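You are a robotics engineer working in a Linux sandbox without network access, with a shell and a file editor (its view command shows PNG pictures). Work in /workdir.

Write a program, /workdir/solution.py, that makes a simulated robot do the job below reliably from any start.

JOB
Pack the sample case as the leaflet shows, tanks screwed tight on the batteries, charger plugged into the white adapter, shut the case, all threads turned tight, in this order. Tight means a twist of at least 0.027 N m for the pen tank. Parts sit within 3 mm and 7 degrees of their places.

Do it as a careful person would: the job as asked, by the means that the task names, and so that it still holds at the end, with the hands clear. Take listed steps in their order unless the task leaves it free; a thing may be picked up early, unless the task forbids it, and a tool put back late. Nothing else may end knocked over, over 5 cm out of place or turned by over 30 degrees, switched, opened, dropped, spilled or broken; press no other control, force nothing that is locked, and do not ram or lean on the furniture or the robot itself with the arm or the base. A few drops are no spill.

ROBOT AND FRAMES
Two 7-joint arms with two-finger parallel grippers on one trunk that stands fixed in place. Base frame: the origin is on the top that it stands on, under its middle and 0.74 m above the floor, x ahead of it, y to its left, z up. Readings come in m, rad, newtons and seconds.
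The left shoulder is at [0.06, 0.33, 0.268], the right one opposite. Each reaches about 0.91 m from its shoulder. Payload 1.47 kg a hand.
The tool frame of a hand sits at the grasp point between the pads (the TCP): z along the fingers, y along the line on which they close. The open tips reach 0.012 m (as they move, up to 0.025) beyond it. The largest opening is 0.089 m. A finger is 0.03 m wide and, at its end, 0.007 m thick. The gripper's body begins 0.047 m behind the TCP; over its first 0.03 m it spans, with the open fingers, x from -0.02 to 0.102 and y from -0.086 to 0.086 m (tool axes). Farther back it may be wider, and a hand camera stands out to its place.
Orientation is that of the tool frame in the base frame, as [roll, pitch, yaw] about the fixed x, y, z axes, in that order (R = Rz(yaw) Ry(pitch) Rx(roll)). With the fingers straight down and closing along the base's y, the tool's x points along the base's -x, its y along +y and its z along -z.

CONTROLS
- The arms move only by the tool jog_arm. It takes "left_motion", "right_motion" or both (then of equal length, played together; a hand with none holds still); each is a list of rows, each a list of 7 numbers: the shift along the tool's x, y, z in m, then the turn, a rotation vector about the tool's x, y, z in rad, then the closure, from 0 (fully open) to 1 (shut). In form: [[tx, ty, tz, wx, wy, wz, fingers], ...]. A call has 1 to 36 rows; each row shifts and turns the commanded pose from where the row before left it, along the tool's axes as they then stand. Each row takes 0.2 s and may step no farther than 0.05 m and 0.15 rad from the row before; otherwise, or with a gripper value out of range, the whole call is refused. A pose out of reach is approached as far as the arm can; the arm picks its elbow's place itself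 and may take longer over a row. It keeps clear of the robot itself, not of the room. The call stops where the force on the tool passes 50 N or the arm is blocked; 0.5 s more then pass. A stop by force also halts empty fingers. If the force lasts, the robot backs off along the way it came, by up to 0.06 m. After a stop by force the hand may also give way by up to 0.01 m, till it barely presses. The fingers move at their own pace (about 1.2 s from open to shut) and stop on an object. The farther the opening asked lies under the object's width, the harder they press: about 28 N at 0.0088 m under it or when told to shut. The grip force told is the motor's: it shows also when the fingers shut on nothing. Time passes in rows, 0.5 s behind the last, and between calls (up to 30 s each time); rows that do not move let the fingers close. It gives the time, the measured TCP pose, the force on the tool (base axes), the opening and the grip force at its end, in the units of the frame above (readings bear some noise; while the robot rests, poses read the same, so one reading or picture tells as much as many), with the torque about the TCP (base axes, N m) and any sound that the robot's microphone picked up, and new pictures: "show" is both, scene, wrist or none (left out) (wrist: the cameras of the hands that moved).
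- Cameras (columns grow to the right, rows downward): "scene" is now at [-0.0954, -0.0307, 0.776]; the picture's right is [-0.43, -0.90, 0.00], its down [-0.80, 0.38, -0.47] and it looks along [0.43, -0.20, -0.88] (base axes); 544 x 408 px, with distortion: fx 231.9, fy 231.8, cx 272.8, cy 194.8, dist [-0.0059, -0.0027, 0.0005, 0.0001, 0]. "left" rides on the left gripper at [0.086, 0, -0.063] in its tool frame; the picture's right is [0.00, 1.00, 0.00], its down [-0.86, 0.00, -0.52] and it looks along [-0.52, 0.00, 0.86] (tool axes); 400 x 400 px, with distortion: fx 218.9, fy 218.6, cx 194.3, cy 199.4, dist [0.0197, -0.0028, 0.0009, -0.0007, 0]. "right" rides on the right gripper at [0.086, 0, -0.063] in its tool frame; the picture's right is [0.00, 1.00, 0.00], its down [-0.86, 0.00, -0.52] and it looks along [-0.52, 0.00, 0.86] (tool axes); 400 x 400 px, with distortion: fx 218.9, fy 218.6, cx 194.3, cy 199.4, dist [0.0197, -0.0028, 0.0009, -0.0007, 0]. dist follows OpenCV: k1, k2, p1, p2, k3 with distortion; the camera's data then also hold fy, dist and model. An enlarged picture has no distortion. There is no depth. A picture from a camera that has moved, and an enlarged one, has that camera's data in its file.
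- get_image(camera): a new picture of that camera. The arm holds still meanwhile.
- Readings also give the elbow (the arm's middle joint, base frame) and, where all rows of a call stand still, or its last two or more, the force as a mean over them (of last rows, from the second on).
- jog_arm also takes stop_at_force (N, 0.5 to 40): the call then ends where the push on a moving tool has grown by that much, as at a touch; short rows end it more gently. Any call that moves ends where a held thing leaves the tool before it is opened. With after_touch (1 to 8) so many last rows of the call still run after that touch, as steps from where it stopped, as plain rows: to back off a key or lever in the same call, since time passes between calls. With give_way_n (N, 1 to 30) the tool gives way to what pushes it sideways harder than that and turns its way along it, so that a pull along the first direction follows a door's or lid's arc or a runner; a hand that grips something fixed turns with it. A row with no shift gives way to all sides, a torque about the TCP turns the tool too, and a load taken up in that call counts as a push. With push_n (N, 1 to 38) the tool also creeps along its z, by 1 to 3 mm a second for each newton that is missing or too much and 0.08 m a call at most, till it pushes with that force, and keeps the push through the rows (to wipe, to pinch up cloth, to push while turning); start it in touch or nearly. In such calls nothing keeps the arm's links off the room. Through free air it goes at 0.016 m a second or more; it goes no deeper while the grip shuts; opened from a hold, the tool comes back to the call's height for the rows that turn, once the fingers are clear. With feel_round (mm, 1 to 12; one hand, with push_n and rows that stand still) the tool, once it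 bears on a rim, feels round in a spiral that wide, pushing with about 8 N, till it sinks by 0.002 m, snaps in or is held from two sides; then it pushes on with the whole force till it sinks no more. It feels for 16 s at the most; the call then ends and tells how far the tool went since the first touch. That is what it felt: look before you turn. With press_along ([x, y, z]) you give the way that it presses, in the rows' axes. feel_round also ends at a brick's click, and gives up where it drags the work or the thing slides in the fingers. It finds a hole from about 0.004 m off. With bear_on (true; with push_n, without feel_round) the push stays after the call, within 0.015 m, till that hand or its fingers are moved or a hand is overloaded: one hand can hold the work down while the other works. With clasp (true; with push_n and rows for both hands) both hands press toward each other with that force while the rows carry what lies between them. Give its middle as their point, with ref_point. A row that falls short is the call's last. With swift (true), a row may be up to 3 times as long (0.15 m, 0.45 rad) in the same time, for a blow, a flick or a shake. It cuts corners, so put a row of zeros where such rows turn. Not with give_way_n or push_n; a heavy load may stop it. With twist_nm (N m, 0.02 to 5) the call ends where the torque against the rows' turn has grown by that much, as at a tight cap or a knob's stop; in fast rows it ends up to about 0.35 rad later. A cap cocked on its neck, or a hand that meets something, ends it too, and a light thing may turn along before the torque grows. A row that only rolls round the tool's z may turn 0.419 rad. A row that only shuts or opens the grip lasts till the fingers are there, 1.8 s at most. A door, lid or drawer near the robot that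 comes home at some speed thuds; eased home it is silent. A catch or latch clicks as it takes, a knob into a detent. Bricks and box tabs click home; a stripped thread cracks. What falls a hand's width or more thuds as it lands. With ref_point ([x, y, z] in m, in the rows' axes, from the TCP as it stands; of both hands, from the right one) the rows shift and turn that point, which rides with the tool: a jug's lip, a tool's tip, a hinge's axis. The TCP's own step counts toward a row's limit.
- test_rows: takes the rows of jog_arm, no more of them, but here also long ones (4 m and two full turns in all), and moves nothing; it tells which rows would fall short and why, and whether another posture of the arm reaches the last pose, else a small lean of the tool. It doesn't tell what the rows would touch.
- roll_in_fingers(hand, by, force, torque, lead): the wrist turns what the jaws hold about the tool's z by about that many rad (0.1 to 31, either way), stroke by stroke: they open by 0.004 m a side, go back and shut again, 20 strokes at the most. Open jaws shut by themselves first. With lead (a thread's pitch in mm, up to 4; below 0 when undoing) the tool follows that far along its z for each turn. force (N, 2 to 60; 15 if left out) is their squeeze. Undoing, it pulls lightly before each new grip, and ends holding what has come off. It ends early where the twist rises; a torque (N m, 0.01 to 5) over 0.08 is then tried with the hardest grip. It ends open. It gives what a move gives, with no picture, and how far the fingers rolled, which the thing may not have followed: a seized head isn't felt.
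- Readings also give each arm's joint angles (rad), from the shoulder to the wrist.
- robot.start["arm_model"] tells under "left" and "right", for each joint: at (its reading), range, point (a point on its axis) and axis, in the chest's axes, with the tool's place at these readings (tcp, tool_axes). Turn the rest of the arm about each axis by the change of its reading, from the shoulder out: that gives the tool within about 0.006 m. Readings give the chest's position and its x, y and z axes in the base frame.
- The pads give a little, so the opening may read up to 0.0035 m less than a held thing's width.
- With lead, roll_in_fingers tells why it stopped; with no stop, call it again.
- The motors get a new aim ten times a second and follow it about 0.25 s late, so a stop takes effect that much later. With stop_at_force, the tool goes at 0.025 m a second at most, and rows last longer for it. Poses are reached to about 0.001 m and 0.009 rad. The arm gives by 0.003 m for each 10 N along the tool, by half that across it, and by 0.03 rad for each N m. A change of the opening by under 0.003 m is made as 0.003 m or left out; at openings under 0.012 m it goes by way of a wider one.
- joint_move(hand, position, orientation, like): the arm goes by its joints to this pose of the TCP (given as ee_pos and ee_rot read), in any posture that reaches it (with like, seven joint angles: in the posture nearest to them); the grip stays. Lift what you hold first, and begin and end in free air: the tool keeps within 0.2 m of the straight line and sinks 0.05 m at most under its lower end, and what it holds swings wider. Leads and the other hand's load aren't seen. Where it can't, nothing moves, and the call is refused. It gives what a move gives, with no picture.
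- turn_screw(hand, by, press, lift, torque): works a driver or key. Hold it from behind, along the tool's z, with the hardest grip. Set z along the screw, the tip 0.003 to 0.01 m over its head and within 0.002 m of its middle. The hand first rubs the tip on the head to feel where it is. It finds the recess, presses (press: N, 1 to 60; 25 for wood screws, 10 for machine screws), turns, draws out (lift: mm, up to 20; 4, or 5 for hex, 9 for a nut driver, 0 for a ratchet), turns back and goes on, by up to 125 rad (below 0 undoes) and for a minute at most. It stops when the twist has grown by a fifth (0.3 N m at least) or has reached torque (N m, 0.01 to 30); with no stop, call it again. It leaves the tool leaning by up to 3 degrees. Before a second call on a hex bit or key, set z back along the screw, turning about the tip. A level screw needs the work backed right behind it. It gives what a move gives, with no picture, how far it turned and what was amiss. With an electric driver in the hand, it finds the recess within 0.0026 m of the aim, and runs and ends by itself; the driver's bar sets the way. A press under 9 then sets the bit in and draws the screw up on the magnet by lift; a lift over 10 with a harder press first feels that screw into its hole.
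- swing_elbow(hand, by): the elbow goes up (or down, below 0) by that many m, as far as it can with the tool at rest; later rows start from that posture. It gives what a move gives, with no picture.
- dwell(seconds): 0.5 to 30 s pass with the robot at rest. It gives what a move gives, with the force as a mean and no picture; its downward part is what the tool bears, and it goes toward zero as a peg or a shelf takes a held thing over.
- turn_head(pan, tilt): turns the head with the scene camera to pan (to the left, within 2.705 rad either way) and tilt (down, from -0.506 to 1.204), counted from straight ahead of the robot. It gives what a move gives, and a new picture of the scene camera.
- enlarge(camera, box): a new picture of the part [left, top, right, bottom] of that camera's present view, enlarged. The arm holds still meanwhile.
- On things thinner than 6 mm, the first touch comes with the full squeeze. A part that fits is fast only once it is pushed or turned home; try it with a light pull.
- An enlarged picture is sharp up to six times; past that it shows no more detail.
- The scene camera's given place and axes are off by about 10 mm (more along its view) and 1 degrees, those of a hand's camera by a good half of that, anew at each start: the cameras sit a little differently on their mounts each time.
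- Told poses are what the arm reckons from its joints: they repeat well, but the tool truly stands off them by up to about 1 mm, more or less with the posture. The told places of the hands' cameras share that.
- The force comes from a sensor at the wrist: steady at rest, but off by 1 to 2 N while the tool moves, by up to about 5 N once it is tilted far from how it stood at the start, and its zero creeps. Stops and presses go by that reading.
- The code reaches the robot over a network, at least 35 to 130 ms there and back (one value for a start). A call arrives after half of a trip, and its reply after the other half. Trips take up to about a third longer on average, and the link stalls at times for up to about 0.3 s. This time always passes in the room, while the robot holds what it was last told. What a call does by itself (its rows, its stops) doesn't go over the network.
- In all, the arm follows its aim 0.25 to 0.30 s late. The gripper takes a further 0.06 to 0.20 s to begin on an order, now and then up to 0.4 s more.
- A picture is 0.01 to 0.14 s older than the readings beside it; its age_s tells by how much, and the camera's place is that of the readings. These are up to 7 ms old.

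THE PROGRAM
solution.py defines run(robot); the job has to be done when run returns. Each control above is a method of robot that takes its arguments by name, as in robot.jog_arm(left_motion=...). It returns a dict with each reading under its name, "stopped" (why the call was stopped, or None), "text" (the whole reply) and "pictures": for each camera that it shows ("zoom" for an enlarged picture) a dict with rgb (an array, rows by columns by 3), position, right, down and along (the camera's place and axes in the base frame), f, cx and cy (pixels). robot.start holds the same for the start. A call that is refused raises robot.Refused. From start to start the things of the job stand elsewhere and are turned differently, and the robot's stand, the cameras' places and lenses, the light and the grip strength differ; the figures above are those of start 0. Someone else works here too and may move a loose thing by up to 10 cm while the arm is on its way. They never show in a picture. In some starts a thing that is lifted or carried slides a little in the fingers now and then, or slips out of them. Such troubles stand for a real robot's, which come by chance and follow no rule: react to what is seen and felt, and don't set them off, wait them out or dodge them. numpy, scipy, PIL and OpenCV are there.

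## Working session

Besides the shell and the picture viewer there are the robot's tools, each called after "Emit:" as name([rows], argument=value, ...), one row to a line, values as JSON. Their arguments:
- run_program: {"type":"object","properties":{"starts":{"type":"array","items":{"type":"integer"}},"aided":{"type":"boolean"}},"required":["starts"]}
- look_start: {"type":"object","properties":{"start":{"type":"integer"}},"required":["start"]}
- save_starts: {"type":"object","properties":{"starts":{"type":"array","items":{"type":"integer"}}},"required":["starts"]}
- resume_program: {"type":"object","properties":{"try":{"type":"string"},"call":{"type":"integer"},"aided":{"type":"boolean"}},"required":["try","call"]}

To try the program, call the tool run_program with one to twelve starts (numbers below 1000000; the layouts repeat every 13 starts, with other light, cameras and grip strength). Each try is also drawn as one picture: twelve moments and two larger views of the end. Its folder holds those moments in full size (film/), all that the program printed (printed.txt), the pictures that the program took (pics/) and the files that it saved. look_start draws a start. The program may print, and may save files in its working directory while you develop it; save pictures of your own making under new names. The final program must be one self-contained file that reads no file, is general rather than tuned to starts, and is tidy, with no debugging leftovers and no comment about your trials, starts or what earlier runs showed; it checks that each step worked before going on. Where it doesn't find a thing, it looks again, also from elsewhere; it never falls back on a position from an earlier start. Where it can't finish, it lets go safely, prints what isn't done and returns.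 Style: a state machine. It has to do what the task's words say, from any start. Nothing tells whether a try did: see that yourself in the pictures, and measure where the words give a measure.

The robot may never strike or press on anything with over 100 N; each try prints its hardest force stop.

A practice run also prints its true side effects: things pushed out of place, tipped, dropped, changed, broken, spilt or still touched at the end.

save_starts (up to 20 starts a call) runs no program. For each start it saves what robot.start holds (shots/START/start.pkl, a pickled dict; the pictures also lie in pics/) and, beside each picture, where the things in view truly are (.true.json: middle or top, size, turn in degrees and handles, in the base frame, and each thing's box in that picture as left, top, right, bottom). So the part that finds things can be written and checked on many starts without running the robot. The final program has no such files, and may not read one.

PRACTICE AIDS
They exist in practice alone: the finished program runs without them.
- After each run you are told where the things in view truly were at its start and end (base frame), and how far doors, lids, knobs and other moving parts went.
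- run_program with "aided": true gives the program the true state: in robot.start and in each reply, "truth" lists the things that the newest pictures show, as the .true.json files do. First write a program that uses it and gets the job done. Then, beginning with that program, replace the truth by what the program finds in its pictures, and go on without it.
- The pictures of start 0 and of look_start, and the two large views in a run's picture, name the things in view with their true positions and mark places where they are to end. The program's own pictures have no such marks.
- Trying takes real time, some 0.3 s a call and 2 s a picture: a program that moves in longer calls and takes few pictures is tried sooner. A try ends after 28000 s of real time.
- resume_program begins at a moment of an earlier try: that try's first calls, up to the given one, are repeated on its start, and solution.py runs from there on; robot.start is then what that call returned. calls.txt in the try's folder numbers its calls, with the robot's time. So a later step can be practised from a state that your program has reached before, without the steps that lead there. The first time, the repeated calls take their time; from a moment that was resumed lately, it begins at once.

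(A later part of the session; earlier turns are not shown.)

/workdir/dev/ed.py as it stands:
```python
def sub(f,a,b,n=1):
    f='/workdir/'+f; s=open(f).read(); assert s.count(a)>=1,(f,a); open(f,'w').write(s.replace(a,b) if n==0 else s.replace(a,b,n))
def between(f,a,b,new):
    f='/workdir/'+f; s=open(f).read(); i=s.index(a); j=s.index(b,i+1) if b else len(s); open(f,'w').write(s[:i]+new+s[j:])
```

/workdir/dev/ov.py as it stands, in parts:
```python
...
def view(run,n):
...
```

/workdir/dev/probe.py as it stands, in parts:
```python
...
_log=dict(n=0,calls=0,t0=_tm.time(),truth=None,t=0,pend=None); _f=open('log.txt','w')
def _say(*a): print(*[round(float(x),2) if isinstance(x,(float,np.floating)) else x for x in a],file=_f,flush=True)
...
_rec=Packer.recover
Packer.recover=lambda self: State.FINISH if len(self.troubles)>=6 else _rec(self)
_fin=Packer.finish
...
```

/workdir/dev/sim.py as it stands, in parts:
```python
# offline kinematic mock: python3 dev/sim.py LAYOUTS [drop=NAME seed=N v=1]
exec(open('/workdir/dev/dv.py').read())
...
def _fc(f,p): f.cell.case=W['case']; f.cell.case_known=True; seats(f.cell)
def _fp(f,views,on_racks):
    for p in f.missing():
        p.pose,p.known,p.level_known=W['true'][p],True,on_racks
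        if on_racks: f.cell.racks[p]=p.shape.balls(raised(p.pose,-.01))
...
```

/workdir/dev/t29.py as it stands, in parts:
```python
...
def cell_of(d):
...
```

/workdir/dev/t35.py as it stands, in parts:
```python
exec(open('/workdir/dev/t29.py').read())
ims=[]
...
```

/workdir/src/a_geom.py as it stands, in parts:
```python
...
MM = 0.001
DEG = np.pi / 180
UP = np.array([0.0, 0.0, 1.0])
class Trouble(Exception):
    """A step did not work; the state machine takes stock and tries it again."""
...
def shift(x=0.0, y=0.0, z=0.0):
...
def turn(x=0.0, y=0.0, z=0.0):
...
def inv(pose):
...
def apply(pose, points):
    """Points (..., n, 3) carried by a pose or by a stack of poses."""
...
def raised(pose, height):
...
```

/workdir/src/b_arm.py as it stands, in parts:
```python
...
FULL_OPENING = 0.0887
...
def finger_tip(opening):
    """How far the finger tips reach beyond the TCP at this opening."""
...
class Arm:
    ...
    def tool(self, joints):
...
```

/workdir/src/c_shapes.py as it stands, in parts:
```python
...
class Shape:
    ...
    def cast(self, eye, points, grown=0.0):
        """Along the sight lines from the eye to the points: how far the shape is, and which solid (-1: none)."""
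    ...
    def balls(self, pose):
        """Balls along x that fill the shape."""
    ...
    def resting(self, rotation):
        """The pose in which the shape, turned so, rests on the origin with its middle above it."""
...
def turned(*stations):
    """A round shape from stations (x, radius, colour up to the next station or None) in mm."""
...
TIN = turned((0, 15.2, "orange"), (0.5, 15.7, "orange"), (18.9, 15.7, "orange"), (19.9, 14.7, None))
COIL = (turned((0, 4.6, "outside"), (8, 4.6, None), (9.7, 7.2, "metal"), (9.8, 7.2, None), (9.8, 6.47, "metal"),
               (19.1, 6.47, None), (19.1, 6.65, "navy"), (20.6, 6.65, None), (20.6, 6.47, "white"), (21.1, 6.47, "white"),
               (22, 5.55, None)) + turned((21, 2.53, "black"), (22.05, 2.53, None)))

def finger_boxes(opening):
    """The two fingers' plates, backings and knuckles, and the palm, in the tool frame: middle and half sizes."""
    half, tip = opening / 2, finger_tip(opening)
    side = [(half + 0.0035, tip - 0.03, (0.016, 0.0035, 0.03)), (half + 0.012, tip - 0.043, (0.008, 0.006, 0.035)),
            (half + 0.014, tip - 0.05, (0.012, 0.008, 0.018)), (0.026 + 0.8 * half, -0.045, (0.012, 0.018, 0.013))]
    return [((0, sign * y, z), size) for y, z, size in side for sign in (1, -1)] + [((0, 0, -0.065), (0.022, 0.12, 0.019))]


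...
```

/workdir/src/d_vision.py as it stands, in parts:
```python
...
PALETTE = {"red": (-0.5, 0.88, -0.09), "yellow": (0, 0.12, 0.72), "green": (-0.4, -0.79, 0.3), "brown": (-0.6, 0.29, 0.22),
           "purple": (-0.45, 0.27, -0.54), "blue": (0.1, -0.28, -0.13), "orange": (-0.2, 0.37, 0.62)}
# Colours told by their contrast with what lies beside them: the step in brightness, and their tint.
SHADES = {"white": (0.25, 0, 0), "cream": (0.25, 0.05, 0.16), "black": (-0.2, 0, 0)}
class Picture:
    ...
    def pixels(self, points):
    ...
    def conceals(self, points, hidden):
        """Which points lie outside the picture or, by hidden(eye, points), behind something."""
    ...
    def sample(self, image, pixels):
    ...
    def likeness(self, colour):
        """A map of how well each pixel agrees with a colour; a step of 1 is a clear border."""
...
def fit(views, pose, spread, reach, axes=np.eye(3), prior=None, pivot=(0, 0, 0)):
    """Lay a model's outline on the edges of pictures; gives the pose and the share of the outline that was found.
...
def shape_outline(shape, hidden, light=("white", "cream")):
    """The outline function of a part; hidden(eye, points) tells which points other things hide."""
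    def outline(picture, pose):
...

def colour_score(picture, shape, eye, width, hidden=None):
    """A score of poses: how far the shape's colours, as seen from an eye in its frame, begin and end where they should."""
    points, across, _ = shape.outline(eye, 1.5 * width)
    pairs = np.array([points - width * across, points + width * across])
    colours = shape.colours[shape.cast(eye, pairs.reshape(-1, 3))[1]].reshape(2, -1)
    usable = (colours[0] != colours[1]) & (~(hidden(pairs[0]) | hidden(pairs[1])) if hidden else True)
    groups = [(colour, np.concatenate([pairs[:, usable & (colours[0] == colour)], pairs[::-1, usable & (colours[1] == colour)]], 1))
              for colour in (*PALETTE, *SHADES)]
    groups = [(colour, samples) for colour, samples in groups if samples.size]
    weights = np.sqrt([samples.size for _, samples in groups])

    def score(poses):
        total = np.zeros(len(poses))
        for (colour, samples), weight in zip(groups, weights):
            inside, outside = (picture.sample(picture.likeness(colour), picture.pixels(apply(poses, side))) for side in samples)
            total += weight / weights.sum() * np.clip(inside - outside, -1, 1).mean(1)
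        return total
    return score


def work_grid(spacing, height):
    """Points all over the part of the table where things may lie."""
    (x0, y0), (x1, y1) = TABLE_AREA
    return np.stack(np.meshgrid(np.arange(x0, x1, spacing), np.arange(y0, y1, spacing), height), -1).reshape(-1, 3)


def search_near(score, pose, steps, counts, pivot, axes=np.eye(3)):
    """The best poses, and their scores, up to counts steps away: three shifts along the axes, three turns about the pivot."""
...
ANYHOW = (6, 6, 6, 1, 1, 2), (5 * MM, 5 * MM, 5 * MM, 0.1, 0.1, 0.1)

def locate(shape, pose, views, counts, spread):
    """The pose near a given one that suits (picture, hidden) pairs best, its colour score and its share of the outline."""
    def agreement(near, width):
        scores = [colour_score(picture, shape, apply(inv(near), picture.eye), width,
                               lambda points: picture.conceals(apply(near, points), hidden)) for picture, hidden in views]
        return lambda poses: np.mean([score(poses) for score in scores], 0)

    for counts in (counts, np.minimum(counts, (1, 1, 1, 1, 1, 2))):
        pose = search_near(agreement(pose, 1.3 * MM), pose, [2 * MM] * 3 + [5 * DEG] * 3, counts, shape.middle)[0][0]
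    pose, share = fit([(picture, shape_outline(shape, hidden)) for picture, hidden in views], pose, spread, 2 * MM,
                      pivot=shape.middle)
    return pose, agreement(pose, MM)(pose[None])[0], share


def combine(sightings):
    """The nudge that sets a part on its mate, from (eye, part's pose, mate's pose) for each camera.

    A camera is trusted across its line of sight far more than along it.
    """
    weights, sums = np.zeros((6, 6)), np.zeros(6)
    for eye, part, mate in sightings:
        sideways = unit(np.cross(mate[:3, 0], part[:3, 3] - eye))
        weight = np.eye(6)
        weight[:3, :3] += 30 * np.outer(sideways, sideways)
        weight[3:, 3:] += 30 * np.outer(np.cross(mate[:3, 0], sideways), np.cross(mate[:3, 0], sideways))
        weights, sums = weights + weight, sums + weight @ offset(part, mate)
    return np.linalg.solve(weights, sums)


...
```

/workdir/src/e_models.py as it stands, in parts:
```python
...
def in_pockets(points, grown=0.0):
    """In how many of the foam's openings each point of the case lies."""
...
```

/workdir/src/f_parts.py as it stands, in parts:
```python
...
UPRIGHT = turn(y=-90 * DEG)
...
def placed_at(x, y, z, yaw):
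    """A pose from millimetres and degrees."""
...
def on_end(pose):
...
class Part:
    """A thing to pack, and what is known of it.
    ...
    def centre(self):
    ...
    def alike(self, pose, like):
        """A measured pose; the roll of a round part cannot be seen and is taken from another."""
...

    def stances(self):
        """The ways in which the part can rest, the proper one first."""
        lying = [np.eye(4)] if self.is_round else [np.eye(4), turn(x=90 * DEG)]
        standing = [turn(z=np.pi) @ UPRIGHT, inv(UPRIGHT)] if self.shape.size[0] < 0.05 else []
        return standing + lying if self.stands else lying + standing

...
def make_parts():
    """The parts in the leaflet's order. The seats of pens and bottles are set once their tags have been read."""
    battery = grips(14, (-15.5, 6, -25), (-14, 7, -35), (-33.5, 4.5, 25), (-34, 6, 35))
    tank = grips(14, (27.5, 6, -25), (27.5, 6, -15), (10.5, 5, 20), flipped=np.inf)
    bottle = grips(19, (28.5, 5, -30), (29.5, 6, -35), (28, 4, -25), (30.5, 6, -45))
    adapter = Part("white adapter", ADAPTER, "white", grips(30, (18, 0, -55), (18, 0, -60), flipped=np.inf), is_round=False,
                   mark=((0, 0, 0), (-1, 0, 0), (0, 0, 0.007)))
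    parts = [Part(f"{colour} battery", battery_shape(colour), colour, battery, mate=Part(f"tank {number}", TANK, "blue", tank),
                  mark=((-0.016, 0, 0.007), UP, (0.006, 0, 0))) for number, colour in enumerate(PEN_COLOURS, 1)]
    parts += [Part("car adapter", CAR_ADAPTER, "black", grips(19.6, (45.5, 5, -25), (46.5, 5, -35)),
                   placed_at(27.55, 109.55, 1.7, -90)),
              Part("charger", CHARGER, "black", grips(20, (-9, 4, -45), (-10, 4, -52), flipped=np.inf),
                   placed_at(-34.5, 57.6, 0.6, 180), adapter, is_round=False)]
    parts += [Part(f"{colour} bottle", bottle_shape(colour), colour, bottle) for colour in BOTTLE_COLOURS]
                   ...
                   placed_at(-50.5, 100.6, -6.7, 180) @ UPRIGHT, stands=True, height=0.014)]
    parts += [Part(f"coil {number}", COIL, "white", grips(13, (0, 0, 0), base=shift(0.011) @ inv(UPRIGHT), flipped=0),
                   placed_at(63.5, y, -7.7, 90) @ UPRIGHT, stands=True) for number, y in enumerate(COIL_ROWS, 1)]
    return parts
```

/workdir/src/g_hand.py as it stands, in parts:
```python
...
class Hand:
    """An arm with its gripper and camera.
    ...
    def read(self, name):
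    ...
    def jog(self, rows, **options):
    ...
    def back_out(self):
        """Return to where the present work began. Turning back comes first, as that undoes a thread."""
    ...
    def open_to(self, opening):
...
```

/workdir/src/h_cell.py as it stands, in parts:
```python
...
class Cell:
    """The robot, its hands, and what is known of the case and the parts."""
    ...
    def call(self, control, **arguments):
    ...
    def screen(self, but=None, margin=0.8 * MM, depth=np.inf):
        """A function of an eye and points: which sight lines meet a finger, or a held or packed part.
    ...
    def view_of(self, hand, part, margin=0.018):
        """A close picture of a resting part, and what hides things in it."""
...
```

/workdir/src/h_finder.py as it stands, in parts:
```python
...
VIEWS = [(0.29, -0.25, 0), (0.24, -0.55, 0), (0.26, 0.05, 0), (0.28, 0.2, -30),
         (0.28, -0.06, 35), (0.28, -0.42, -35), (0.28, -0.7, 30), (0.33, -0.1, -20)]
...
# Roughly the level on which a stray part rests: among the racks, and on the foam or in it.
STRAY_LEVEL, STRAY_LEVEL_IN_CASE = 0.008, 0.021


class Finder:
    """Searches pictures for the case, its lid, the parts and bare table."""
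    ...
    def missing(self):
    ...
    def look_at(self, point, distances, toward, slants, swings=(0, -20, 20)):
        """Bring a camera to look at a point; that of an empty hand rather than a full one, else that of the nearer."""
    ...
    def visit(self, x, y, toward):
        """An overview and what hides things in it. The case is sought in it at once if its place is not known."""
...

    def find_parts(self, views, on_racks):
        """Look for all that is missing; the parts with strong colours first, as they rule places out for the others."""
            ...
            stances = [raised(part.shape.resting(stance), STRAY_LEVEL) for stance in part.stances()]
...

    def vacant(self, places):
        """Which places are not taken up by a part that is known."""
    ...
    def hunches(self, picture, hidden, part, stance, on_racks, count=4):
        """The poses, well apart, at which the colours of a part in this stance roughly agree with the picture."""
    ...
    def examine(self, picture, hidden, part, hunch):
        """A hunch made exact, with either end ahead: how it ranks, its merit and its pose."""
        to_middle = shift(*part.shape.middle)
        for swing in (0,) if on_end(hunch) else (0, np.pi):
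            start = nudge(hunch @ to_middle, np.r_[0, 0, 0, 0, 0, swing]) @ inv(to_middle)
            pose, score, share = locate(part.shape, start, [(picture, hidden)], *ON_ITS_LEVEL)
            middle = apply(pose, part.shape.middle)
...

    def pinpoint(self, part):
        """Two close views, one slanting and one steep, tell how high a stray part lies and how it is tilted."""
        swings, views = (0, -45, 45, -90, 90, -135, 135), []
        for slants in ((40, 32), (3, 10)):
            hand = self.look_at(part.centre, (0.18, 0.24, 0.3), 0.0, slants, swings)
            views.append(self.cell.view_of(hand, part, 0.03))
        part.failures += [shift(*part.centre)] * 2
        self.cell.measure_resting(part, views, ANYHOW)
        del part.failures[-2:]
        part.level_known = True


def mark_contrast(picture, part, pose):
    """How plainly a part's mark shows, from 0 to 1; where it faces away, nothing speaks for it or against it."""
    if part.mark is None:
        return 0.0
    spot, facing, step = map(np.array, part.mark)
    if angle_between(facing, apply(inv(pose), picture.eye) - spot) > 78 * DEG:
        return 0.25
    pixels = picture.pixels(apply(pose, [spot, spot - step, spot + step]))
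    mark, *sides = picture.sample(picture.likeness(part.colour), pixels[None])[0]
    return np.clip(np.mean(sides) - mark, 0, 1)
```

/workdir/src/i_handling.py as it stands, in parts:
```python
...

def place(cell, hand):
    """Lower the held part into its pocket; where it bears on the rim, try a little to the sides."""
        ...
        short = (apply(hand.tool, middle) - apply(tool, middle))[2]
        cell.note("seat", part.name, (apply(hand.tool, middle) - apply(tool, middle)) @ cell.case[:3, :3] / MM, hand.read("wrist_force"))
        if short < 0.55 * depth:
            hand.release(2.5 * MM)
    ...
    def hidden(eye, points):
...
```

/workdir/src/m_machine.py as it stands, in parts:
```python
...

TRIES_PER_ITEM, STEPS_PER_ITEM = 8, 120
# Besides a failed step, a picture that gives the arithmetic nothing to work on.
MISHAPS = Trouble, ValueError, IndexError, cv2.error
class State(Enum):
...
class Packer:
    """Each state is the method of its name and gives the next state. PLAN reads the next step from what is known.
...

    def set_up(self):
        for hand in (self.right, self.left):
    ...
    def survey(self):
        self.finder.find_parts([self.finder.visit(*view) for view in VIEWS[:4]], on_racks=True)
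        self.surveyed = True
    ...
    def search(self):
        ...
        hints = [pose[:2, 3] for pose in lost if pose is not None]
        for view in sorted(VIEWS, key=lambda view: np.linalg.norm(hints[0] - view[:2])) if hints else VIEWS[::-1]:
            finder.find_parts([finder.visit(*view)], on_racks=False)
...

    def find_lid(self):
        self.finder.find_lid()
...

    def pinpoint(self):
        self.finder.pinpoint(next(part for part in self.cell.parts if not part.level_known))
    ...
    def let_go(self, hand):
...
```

View /workdir/pics/m1.png

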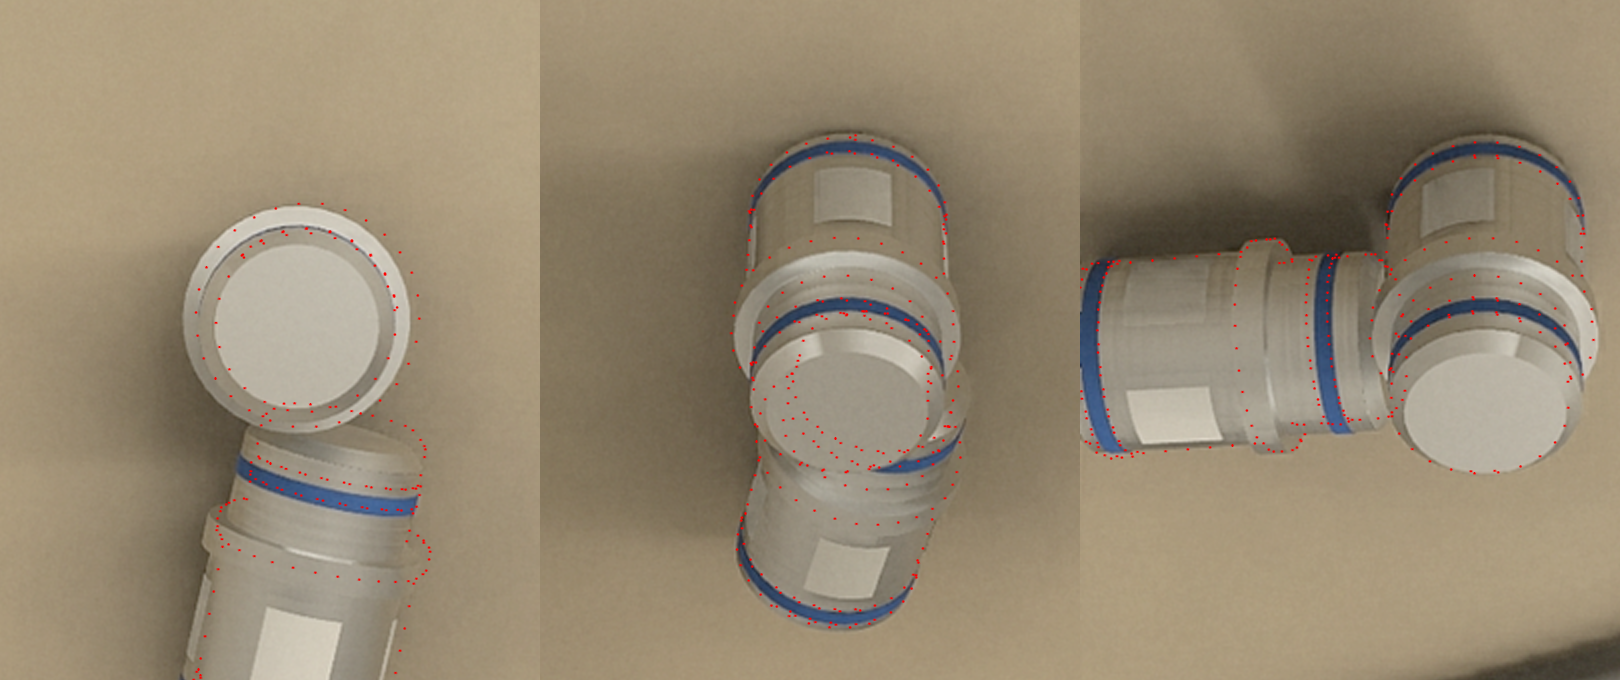

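```bash
cd /workdir && cat > /tmp/a.py <<'EOF'
exec(open('/workdir/dev/ov.py').read())
def probe(run,n,at,r=.012):
    d,p=view(run,n); u=p.pixels(np.array(at)).astype(int); k=int(p.focal*r/np.linalg.norm(at-p.eye))
    t=p.tones[u[1]-k:u[1]+k,u[0]-k:u[0]+k].reshape(-1,3)
    if not len(t): return
    o=np.argsort(t[:,0]-t[:,2]); m=t[o[:max(3,len(t)//40)]].mean(0); print(run,n,'px/mm %.1f'%(k/r/1e3),round(m.mean(),2),(-np.diff(m)).round(2))
for n in (81,84,87,92): probe('034_start42',n,[.29,-.096,.007])
for n in (15,16,17): probe('035_start42',n,[.319,.201,.007])
for s in (41,46,47,48,49,51,60):
    T=view(f'034_start{s}',11)[0]['parts']['coil 1'][0]; probe(f'034_start{s}',9,apply(T,COIL.middle))
EOF
python3 /tmp/a.py; cat dev/t34.py
```

```text
034_start42 81 px/mm 1.4 -0.25 [-0.09 -0.23]
034_start42 84 px/mm 1.4 -0.06 [-0.11 -0.28]
034_start42 87 px/mm 1.5 -0.01 [-0.09 -0.24]
034_start42 92 px/mm 1.3 -0.3 [-0.11 -0.26]
035_start42 15 px/mm 7.3 -0.34 [-0.41 -0.55]
035_start42 16 px/mm 7.0 -0.53 [-0.36 -0.5 ]
034_start41 9 px/mm 1.4 -0.31 [-0.06 -0.17]
034_start46 9 px/mm 1.4 -0.21 [-0.03 -0.15]
034_start47 9 px/mm 1.6 -0.29 [-0.05 -0.14]
034_start48 9 px/mm 1.4 -0.12 [-0.04 -0.16]
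034_start49 9 px/mm 1.6 -0.17 [-0.04 -0.15]
034_start51 9 px/mm 1.3 -0.27 [-0.08 -0.21]
034_start60 9 px/mm 1.6 -0.16 [-0.03 -0.08]
exec(open('/workdir/dev/ov.py').read())
ims=[]; run=sys.argv[1]; VS=[int(x) for x in os.environ.get('VS','7,8,9').split(',')]
for s in map(int,sys.argv[2:]):
    Rb.start=L(f'/workdir/shots/{s%13}/start.pkl'); m=Packer(Rb); c=m.cell; f=m.finder; N=[]; Cell.note=lambda self,*a: N.append(a); vs=[]; t0=time.time()
    for n in VS:
        d,p=view(f'{run}_start{s}',n)
        for k,(tool,op,name,hold) in d['hands'].items():
            c.readings[k+'_ee_pos']=tool[:3,3]; c.readings[k+'_ee_rot']=Rotation.from_matrix(tool[:3,:3]).as_euler('xyz'); c.readings[k+'_grip_width']=op
        if not c.case_known: f.find_case(p)
        h=c.screen(margin=2*MM); f.note_bare(p,h); vs.append((p,h))
    f.find_parts(vs,os.environ.get('ANY') is None); o=truth(s); out=''; mer={a[1]:a[2] for a in N if a[0]=='find'}
    for p in c.parts:
        if not p.known: out+=' %s:MISSING%s'%(p.name,mer[p.name][:1]); continue
        T=min((o[b]@T for n,(b,T) in BOARD.items() if n==p.name or n[:4]==p.name[:4] and n[:4] in('tank','coil')),key=lambda T:np.linalg.norm(T[:3,3]-p.pose[:3,3]))
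        e=np.linalg.norm(apply(T,p.shape.middle)-p.centre)*1e3; a=angle_between(T[:3,0],p.pose[:3,0])/DEG
        out+=' %s %.2f'%(p.name[:2],mer[p.name][0])+('(%.0fmm %.0f°)'%(e,a) if e>4 or a>5 else '')+('/%.2f'%mer[p.name][1] if p.name[:2] in('ca','ch') else '')
    print(s,[a[1:3] for a in N if a[0]=='tags'][0] if os.environ.get('T') else '',out,'%.0fs'%(time.time()-t0),flush=True)
    im=np.repeat(f.bare.reshape(-1,80).T[::-1,::-1,None],3,2).astype(np.uint8)*160; ad=c.items[3].mate
    for r in f.resting_places(ad,inv(UPRIGHT),PLUGGING_SPOT,(0,),10): im[79-int(round((r[0,3]-.08)/.005)),im.shape[1]-1-int(round((r[1,3]+.88)/.005))]=(255,0,0)
    ims.append(cv2.resize(im,None,fx=2,fy=2,interpolation=0))
sheet(ims,2,os.environ.get('O','/workdir/pics/m1.png'))
```

```bash
cd /workdir && cat > /tmp/e.py <<'EOF'
exec(open('/workdir/dev/ed.py').read())
between('src/c_shapes.py','COIL = (turned','def finger_boxes','''COIL = turned((0.9, 4.65, "metal"), (1.8, 5.6, "metal"), (3.9, 5.6, None), (3.9, 5.78, "navy"), (5.2, 5.78, None),
              (5.2, 5.6, "metal"), (7.9, 5.6, None), (7.9, 7.05, "metal"), (9.8, 7.05, None), (9.8, 6.47, "metal"),
              (19.1, 6.47, None), (19.1, 6.65, "navy"), (20.6, 6.65, None), (20.6, 6.47, "white"), (21.1, 6.47, "white"),
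              (22, 5.55, None), (21, 2.53, "black"), (22.05, 2.53, None))


''')
sub('src/d_vision.py','''"orange": (-0.2, 0.37, 0.62)}''','''"orange": (-0.2, 0.37, 0.62),
           "navy": (-0.3, -0.085, -0.17)}''')
between('src/d_vision.py','def colour_score','def work_grid','''def colour_score(picture, shape, eye, width, hidden=lambda points: np.zeros(len(points), bool)):
    """A score of poses: how far the shape's colours, as seen from an eye in its frame, begin and end where they should.

    The navy rings are too thin for that; they only have to show near their places.
    """
    points, across, borders = shape.outline(eye, 1.5 * width)
    pairs = np.array([points - width * across, points + width * across])
    colours = shape.colours[shape.cast(eye, pairs.reshape(-1, 3))[1]].reshape(2, -1)
    usable = (colours[0] != colours[1]) & ~hidden(pairs[0]) & ~hidden(pairs[1])
    terms = []
    for colour in (*PALETTE, *SHADES):
        inside, outside = np.concatenate([pairs[:, usable & (colours[0] == colour)],
                                          pairs[::-1, usable & (colours[1] == colour)]], 1)
        if colour == "navy":
            inside, outside = points[(borders == colour).any(0) & ~hidden(points)], None
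        if len(inside):
            spread = int(0.7 * width * picture.focal / np.linalg.norm(eye)) if outside is None else 0
            terms.append((cv2.dilate(picture.likeness(colour), np.ones((2 * spread + 1,) * 2)), inside, outside))
    weights = np.sqrt([len(inside) for _, inside, _ in terms])

    def score(poses):
        total = np.zeros(len(poses))
        for (likeness, *sides), weight in zip(terms, weights):
            inside, outside = (0 if side is None else picture.sample(likeness, picture.pixels(apply(poses, side)))
                               for side in sides)
            total += weight / weights.sum() * np.clip(inside - outside, -1, 1).mean(1)
        return total
    return score


''')
between('src/d_vision.py','def locate(','def combine','''def locate(shape, start, views, counts, spread):
    """The pose near a given one that suits (picture, hidden) pairs best, its colour score and its share of the outline.

    One picture tells depth badly, so with only one the part keeps its height.
    """
    def agreement(near, width):
        scores = [colour_score(picture, shape, apply(inv(near), picture.eye), width,
                               lambda points: picture.conceals(apply(near, points), hidden)) for picture, hidden in views]
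        return lambda poses: np.mean([score(poses) for score in scores], 0)

    pose = start
    for counts in (counts, np.minimum(counts, (1, 1, 1, 1, 1, 2))):
        pose = search_near(agreement(pose, 1.3 * MM), pose, [2 * MM] * 3 + [5 * DEG] * 3, counts, shape.middle)[0][0]
    pose, share = fit([(picture, shape_outline(shape, hidden)) for picture, hidden in views], pose, spread, 2 * MM,
                      pivot=shape.middle)
    score, middle = agreement(pose, MM)(pose[None])[0], apply(pose, shape.middle)
    if len(views) == 1:
        sight = middle - views[0][0].eye
        pose = shift(*sight / sight[2] * (apply(start, shape.middle) - middle)[2]) @ pose
    return pose, score, share


''')
between('src/h_finder.py','    def find_parts(','    def vacant','''    def find_parts(self, views, least_merit, on_racks=False, parts=None):
        """Look for all that is missing; the parts with strong colours first, as they rule places out for the others."""
        for part in sorted(parts or self.missing(), key=lambda part: (part.colour in SHADES, -part.shape.size[0])):
            stances = [raised(part.shape.resting(stance), STRAY_LEVEL) for stance in part.stances()]
            if on_racks:
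                stances = [raised(part.stances()[0], part.height) @ shift(*-part.shape.middle)]
            found = [candidate for view in views for stance in stances
                     for hunch in self.hunches(*view, part, stance, on_racks) for candidate in self.examine(*view, part, hunch)]
            self.cell.note("find", part.name, np.array(sorted([f[1] for f in found])[::-1][:5]))
            _, merit, pose = max(found, key=lambda candidate: candidate[0], default=(0, 0, None))
            if merit > least_merit:
                part.pose, part.known, part.level_known = pose, True, on_racks
                if on_racks:
                    self.cell.racks[part] = part.shape.balls(raised(pose, -0.01))

''')
between('src/h_finder.py','        to_middle = shift(*part.shape.middle)\n        for swing','            pose, score, share = locate','''        for start in (hunch,) if on_end(hunch) else (hunch, part.reversed(hunch)):
''')
between('src/h_finder.py','    def pinpoint(','def mark_contrast','''    def pinpoint(self, part):
        """Two close views, one slanting and one steep, tell how a stray part lies. Should they not, the spot is doubted."""
        swings, views, failures = (0, -45, 45, -90, 90, -135, 135), [], part.failures
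        try:
            for slants in ((40, 32), (3, 10, 18)):
                hand = self.look_at(part.centre, (0.18, 0.24, 0.32), 0.0, slants, swings)
                views.append(self.cell.view_of(hand, part, 0.03))
        finally:
            part.known, doubted = False, failures + [shift(*part.centre)] * 4
            part.failures = doubted if len(views) < 2 else []
        self.find_parts(views[1:], FAIR_MERIT, parts=[part])
        part.failures = doubted
        if not part.known:
            raise Trouble(f"the {part.name} is not where it seemed to be")
        ranks = []
        for start in (part.pose, part.reversed(part.pose)):
            pose, score, share = locate(part.shape, start, views, *ANYHOW)
            marked = max(mark_contrast(picture, part, pose) for picture, _ in views)
            ranks.append((score * np.sqrt(share) + 0.3 * marked, score * np.sqrt(share), part.alike(pose, start)))
            self.cell.note("pinpoint", score, share, marked, apply(pose, part.shape.middle) / MM, pose[:3, 0])
        _, merit, part.pose = max(ranks, key=lambda rank: rank[0])
        part.known = part.level_known = merit > FAIR_MERIT
        if not part.known:
            raise Trouble(f"the {part.name} is not made out from close by")
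        part.failures = failures


''')
sub('src/h_finder.py','''STRAY_LEVEL, STRAY_LEVEL_IN_CASE = 0.008, 0.021
''','''STRAY_LEVEL, STRAY_LEVEL_IN_CASE = 0.008, 0.021
GOOD_MERIT, FAIR_MERIT = 0.55, 0.33
''')
sub('src/f_parts.py','''    def stances(self):''','''    def reversed(self, pose):
        """The pose with the part's ends swapped."""
        return pose @ shift(*2 * self.shape.middle) @ turn(z=np.pi)

    def stances(self):''')
sub('src/m_machine.py','for view in VIEWS[:4]], on_racks=True)','for view in VIEWS[:4]], GOOD_MERIT, on_racks=True)')
between('src/m_machine.py','        for view in sorted(VIEWS','    def find_lid','''        views = []
        for view in sorted(VIEWS, key=lambda view: np.linalg.norm(hints[0] - view[:2])) if hints else VIEWS[::-1]:
            views.append(finder.visit(*view))
            finder.find_parts(views[-1:], GOOD_MERIT)
            if len(views) in (3, len(VIEWS)):
                finder.find_parts(views, FAIR_MERIT if len(views) > 3 else (FAIR_MERIT + GOOD_MERIT) / 2)
            if cell.case_known and not finder.missing():
                return State.PLAN
        names = [part.name for part in finder.missing()] + ([] if cell.case_known else ["case"])
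        raise Trouble("not found: " + ", ".join(names))

''')
sub('src/m_machine.py','= 8, 120','= 12, 120')
sub('src/i_handling.py','''        if short < 0.55 * depth:''','''        if short < max(0.55 * depth, min(finger_depth(cell, hand, tool) + MM, depth - 3 * MM)):''')
sub('src/i_handling.py','''def place(cell, hand):''','''def finger_depth(cell, hand, tool):
    """How deep the finger tips would be in the foam at this pose, where it has no opening for them."""
    corners = [(x, side * (hand.opening / 2 + 0.0035), finger_tip(hand.opening) - 0.004)
               for x in (-0.012, 0.012) for side in (-1, 1)]
    corners = apply(inv(cell.case) @ tool, corners)
    return np.max(0.004 - corners[in_pockets(corners) == 0, 2], initial=0)


def place(cell, hand):''')
sub('src/i_handling.py','''hand.read("wrist_force"))
        if short''','''hand.read("wrist_force"), "fd", finger_depth(cell, hand, tool) / MM)
        if short''')
sub('dev/t34.py',"f.find_parts(vs,os.environ.get('ANY') is None)","f.find_parts(vs,GOOD_MERIT,os.environ.get('ANY') is None)")
sub('dev/sim.py',"def _fp(f,views,on_racks):","def _pp(f,p): f.look_at(p.centre,(.18,.24,.32),0.,(3,10,18),(0,-45,45,-90,90,-135,135)); p.level_known=True\nFinder.pinpoint=_pp\ndef _fp(f,views,m,on_racks=False):")
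EOF
python3 /tmp/e.py; dev/mk.sh dev/probe.py; for s in "41 42" "46 47" "48 49" "51 60"; do (VS=7,8,9,10 O=/tmp/x.png python3 dev/t34.py 034 $s | cut -c1-250) & done; wait; nproc
```

```text
48   wh 0.84 pu 0.76 ca 0.82/0.82 ch 0.78/0.72 re 0.81 ye 0.92 gr 0.76 br 0.81 ti 0.84 coil 1:MISSING[0.4639] coil 2:MISSING[0.4639] coil 3:MISSING[0.4639] ta 0.84 ta 0.81 wh 0.98 117s
49   wh 0.91 pu 0.71 ca 0.84/0.84 ch 0.71/0.64 re 0.78 ye 0.89 gr 0.76 br 0.81 ti 0.83 coil 1:MISSING[0.4911] coil 2:MISSING[0.4911] coil 3:MISSING[0.4911] ta 0.78 ta 0.75 wh 0.95 120s
51   wh 0.87 pu 0.71 ca 0.69/0.58 ch 0.72/0.71 re 0.76 ye 0.73 gr 0.75 br 0.77 ti 0.81 coil 1:MISSING[0.4599] coil 2:MISSING[0.4599] coil 3:MISSING[0.4599] ta 0.84 ta 0.84 wh 0.98 123s
60   wh 0.84 pu 0.83 ca 0.74/0.68 ch 0.90/0.74 re 0.83 ye 0.91 gr 0.85 br 0.87 ti 0.82 coil 1:MISSING[0.5201] coil 2:MISSING[0.5201] coil 3:MISSING[0.5201] ta 0.80 ta 0.75 wh 0.93 113s
46   wh 0.91 pu 0.86 ca 0.71/0.70 ch 0.67/0.66 re 0.84 ye 0.92 gr 0.81 br 0.82 ti 0.80 coil 1:MISSING[0.4591] coil 2:MISSING[0.4591] coil 3:MISSING[0.4591] ta 0.87 ta 0.80 wh 1.00 125s
47   wh 0.84 pu 0.73 ca 0.75/0.65 ch 0.74/0.67 re 0.81 ye 0.87 gr 0.80 br 0.78 ti 0.80 co 0.57 co 0.56 coil 3:MISSING[0.5475] ta 0.78 ta 0.73 wh 0.92 120s
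41   wh 0.85 pu 0.87 ca 0.77/0.77 ch 0.70/0.38 re 0.88 ye 0.86 gr 0.89 br 0.83 ti 0.78 coil 1:MISSING[0.4666] coil 2:MISSING[0.4666] coil 3:MISSING[0.4666] ta 0.82 ta 0.78 wh 0.97 130s
42   wh 0.86 pu 0.85 ca 0.72/0.72 ch 0.71/0.69 re 0.87 ye 0.91 gr 0.84 br 0.85 ti 0.82 co 0.59 co 0.55 coil 3:MISSING[0.505] ta 0.83 ta 0.82 wh 0.96 118s
2
```

```bash
cd /workdir && cat > /tmp/e.py <<'EOF'
exec(open('/workdir/dev/ed.py').read())
between('src/c_shapes.py','COIL = turned','def finger_boxes','''COIL_HEAD = turned((9.7, 7.2, "metal"), (9.8, 7.2, None), (9.8, 6.47, "metal"), (19.1, 6.47, None), (19.1, 6.65, "navy"),
                   (20.6, 6.65, None), (20.6, 6.47, "white"), (21.1, 6.47, "white"), (22, 5.55, None),
                   (21, 2.53, "black"), (22.05, 2.53, None))
# The rack hides a coil's stem.
RACKED_COIL = COIL_HEAD + turned((0.9, 4.6, "outside"), (8, 4.6, None))
COIL = COIL_HEAD + turned((0.9, 4.65, "metal"), (1.8, 5.6, "metal"), (3.9, 5.6, None), (3.9, 5.78, "navy"),
                          (5.2, 5.78, None), (5.2, 5.6, "metal"), (7.9, 5.6, None), (7.9, 7.05, "metal"), (9.7, 7.05, None))


''')
sub('src/f_parts.py','Part(f"coil {number}", COIL,','Part(f"coil {number}", RACKED_COIL,')
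sub('src/f_parts.py','''placed_at(63.5, y, -7.7, 90) @ UPRIGHT, stands=True)''','''placed_at(63.5, y, -7.7, 90) @ UPRIGHT, stands=True, height=0.0204)''')
sub('src/h_finder.py','''            stances = [raised(part.shape.resting(stance), STRAY_LEVEL) for stance in part.stances()]
            if on_racks:
                stances = [raised(part.stances()[0], part.height) @ shift(*-part.shape.middle)]
''','''            stances = [raised(part.stances()[0], part.height) @ shift(*-part.shape.middle)]
            if not on_racks:
                part.shape = COIL if part.shape is RACKED_COIL else part.shape
                stances = [raised(part.shape.resting(stance), STRAY_LEVEL) for stance in part.stances()]
''')
EOF
python3 /tmp/e.py; dev/mk.sh dev/probe.py; cat > dev/t37.py <<'EOF'
# stray search on saved overviews: t37.py RUN_start NAME views...
exec(open('/workdir/dev/t29.py').read())
run,name=sys.argv[1:3]; name=name.replace('_',' ')
for n in map(int,sys.argv[3:]):
    d,p=view(run,n); c=cell_of(d); c.case_known=True; c.lid_angle=98*DEG; f=Finder(c); part=next(q for q in c.parts if q.name==name); part.known=False; N=[]
    for q in c.parts:
        if q.known and q.seat is not None and q.packed: q.pose=c.case@q.seat
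    Cell.note=lambda self,*a: N.append(a); t0=time.time()
    f.find_parts([(p,c.screen(margin=2*MM))],0,parts=[part]); s=''
    if part.known:
        t=min(d['truth'],key=lambda t:np.linalg.norm((t['centre']-part.centre)[:2])); s=(part.centre.round(3),part.pose[:3,0].round(2),t['name'],t['centre'],t.get('yaw'),t.get('tilt'))
    print(n,N[-1][2].round(2),*s,'%.1fs'%(time.time()-t0))
EOF
(python3 dev/t37.py 034_start42 coil_1 81 82 83 84 87 90 92 94 95 102 106 | cut -c1-200) & (VS=7,8,9,10 O=/tmp/x.png python3 dev/t34.py 034 41 46 49 51 60 | cut -c1-250); wait
```

```text
81 [0.42 0.29 0.21 0.21 0.04] [ 0.294 -0.097  0.015] [-0.65 -0.76 -0.  ] spare coil [0.29, -0.096, 0.007] -46.0 93 3.3s
82 [0.39 0.22 0.18 0.17 0.17] [ 0.292 -0.095  0.015] [0.58 0.82 0.  ] spare coil [0.29, -0.096, 0.007] -46.0 93 2.6s
83 [0.53 0.5  0.23 0.07 0.06] [ 0.293 -0.101  0.015] [0.55 0.83 0.  ] spare coil [0.29, -0.096, 0.007] -46.0 93 3.7s
84 [0.36 0.17 0.14 0.13 0.11] [ 0.293 -0.094  0.015] [0.58 0.82 0.  ] spare coil [0.29, -0.096, 0.007] -46.0 93 3.4s
87 [0.38 0.21 0.15 0.12 0.11] [ 0.291 -0.094  0.015] [0.57 0.82 0.  ] spare coil [0.29, -0.096, 0.007] -46.0 93 4.2s
90 [0.4  0.22 0.19 0.16 0.11] [ 0.292 -0.094  0.015] [0.58 0.82 0.  ] spare coil [0.29, -0.096, 0.007] -46.0 93 4.2s
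92 [0.56 0.49 0.23 0.13 0.07] [ 0.293 -0.101  0.015] [0.55 0.84 0.  ] spare coil [0.29, -0.096, 0.007] -46.0 93 3.4s
94 [0.11 0.   0.  ] [ 0.329 -0.37   0.032] [-0. -0.  1.] white pen battery [0.337, -0.321, 0.025] 174.0 90 4.0s
95 [0.12 0.1  0.1  0.08 0.02] [0.194 0.12  0.015] [ 1.    0.04 -0.  ] spare coil [0.218, 0.118, 0.02] 92.0 0 2.7s
102 [0.18 0.15 0.13 0.04 0.01] [ 0.195 -0.339  0.032] [-0. -0.  1.] menthol sample bottle [0.235, -0.3, 0.026] -97.0 90 1.9s
106 [0.54 0.52 0.24 0.1  0.08] [ 0.292 -0.101  0.015] [0.56 0.83 0.  ] spare coil [0.29, -0.096, 0.007] -46.0 93 3.1s
41   wh 0.85 pu 0.87 ca 0.77/0.77 ch 0.70/0.38 re 0.88 ye 0.86 gr 0.89 br 0.83 ti 0.78 co 0.64 co 0.62 co 0.61 ta 0.82 ta 0.78 wh 0.97 60s
46   wh 0.91 pu 0.86 ca 0.71/0.70 ch 0.67/0.66 re 0.84 ye 0.92 gr 0.81 br 0.82 ti 0.80 co 0.64 co 0.61 coil 3:MISSING[0.4929] ta 0.87 ta 0.80 wh 1.00 44s
49   wh 0.91 pu 0.71 ca 0.84/0.84 ch 0.71/0.64 re 0.78 ye 0.89 gr 0.76 br 0.81 ti 0.83 co 0.68 co 0.65 co 0.62 ta 0.78 ta 0.75 wh 0.95 33s
51   wh 0.87 pu 0.71 ca 0.69/0.58 ch 0.72/0.71 re 0.76 ye 0.73 gr 0.75 br 0.77 ti 0.81 co 0.62 co 0.61 co 0.59 ta 0.84 ta 0.84 wh 0.98 36s
60   wh 0.84 pu 0.83 ca 0.74/0.68 ch 0.90/0.74 re 0.83 ye 0.91 gr 0.85 br 0.87 ti 0.82 co 0.75 co 0.69 co 0.68 ta 0.80 ta 0.75 wh 0.93 33s
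```

```bash
cd /workdir && cat > /tmp/e.py <<'EOF'
exec(open('/workdir/dev/ed.py').read())
between('src/c_shapes.py','COIL_HEAD = turned','def finger_boxes','''

def coil_head(ring_colour):
    return turned((9.7, 7.2, "metal"), (9.8, 7.2, None), (9.8, 6.47, "metal"), (19.1, 6.47, None),
                  (19.1, 6.65, ring_colour), (20.6, 6.65, None), (20.6, 6.47, "white"), (21.1, 6.47, "white"),
                  (22, 5.55, None), (21, 2.53, "black"), (22.05, 2.53, None))


# On the rack a coil's stem is hidden, and from above its ring shows no colour.
RACKED_COIL = coil_head("dark") + turned((0.9, 4.6, "outside"), (8, 4.6, None))
COIL = coil_head("navy") + turned((0.9, 4.65, "metal"), (1.8, 5.6, "metal"), (3.9, 5.6, None), (3.9, 5.78, "navy"),
                                  (5.2, 5.78, None), (5.2, 5.6, "metal"), (7.9, 5.6, None), (7.9, 7.05, "metal"),
                                  (9.7, 7.05, None))


''')
sub('src/c_shapes.py','"hole"','"dark"',0)
sub('src/d_vision.py','"hole"','"dark"',0)
sub('dev/probe.py','len(self.troubles)>=6','len(self.troubles)>=_log.get("max",10)')
EOF
python3 /tmp/e.py; cat > dev/drop.py <<'EOF'
# drop test: DROPS parts per run are let fall somewhere on their way; an item that cannot be recovered is skipped
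_log['max']=99; TRIES_PER_ITEM=7; _D=dict(R=None,plan=None)
_KINDS=[['tank 1','white battery','tank 2','purple battery'],['car adapter','white adapter','charger'],['red bottle','yellow bottle','green bottle','brown bottle'],['tin','coil 1'],['coil 2','coil 3']]
_sw=Hand.swing
def _swing(self,pose,joints):
    if _D['R'] is None:
        R=_D['R']=np.random.default_rng(int(self.cell.robot.start['pictures']['left']['rgb'].sum())); _D['plan']={str(R.choice(k)):R.uniform() for k in _KINDS}; _say('DROPS',_D['plan'])
    p=self.part
    if p and p.name in _D['plan'] and not p.loose and self.set_down is None and _D['R'].uniform()<(.3 if p.mate or 'tank' in p.name else .6):
        q=self.read('joint angles'); q=q+(joints-q)*_D['R'].uniform(.1,1); del _D['plan'][p.name]
        try: _sw(self,self.arm.tool(q),q)
        except Refusal: pass
        _say('DROP',p.name,'joined' if p in self.cell.items and not p.mate else '',self.side,apply(self.held,p.shape.middle),'in case',apply(inv(self.cell.case),apply(self.held,p.shape.middle)))
        _D['last']=p; self.cell.call('jog_arm',**{self.side+'_motion':[[0.]*6+[1-(self.opening+.008)/FULL_OPENING]]}); self.jog([np.zeros(6)])
    return _sw(self,pose,joints)
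Hand.swing=_swing
def run(robot):
    m=Packer(robot); fin=Packer.finish; Packer.finish=lambda s:0; out=[]
    for _ in range(5):
        m.run()
        if m.is_shut or m.item is None: break
        it=m.item; _say('GIVE UP',it.name); out.append(it.name)
        for h in m.hands:
            try: h.back_out(); m.let_go(h)
            except MISHAPS as e: _say('  giveup',e); h.part=None; h.open_to(.04)
        if it.mate: m.cell.items.remove(it)
        else: m.cell.items.remove(it)
    _say('RESULT',out,m.is_shut); fin(m)
import builtins; print=lambda *a,**k: builtins.print(*a,**k) if k else None
EOF
sed -i 's/        if it.mate: m.cell.items.remove(it)/        m.cell.items.remove(it)/; /        else: m.cell.items.remove(it)/d' dev/drop.py
sed -i 's/    def set_up(self):/    def set_up(self):/' src/m_machine.py; dev/mk.sh dev/probe.py dev/drop.py; grep -n "State.SET_UP" src/m_machine.py; VS=7,8,9,10 O=/tmp/x.png python3 dev/t34.py 034 46 | cut -c1-250
```

```text
45:        state = State.SET_UP
76:            return State.SET_UP
46   wh 0.91 pu 0.86 ca 0.71/0.70 ch 0.67/0.66 re 0.84 ye 0.92 gr 0.81 br 0.82 ti 0.80 co 0.83 co 0.80 co 0.71 ta 0.87 ta 0.80 wh 1.00 36s
```

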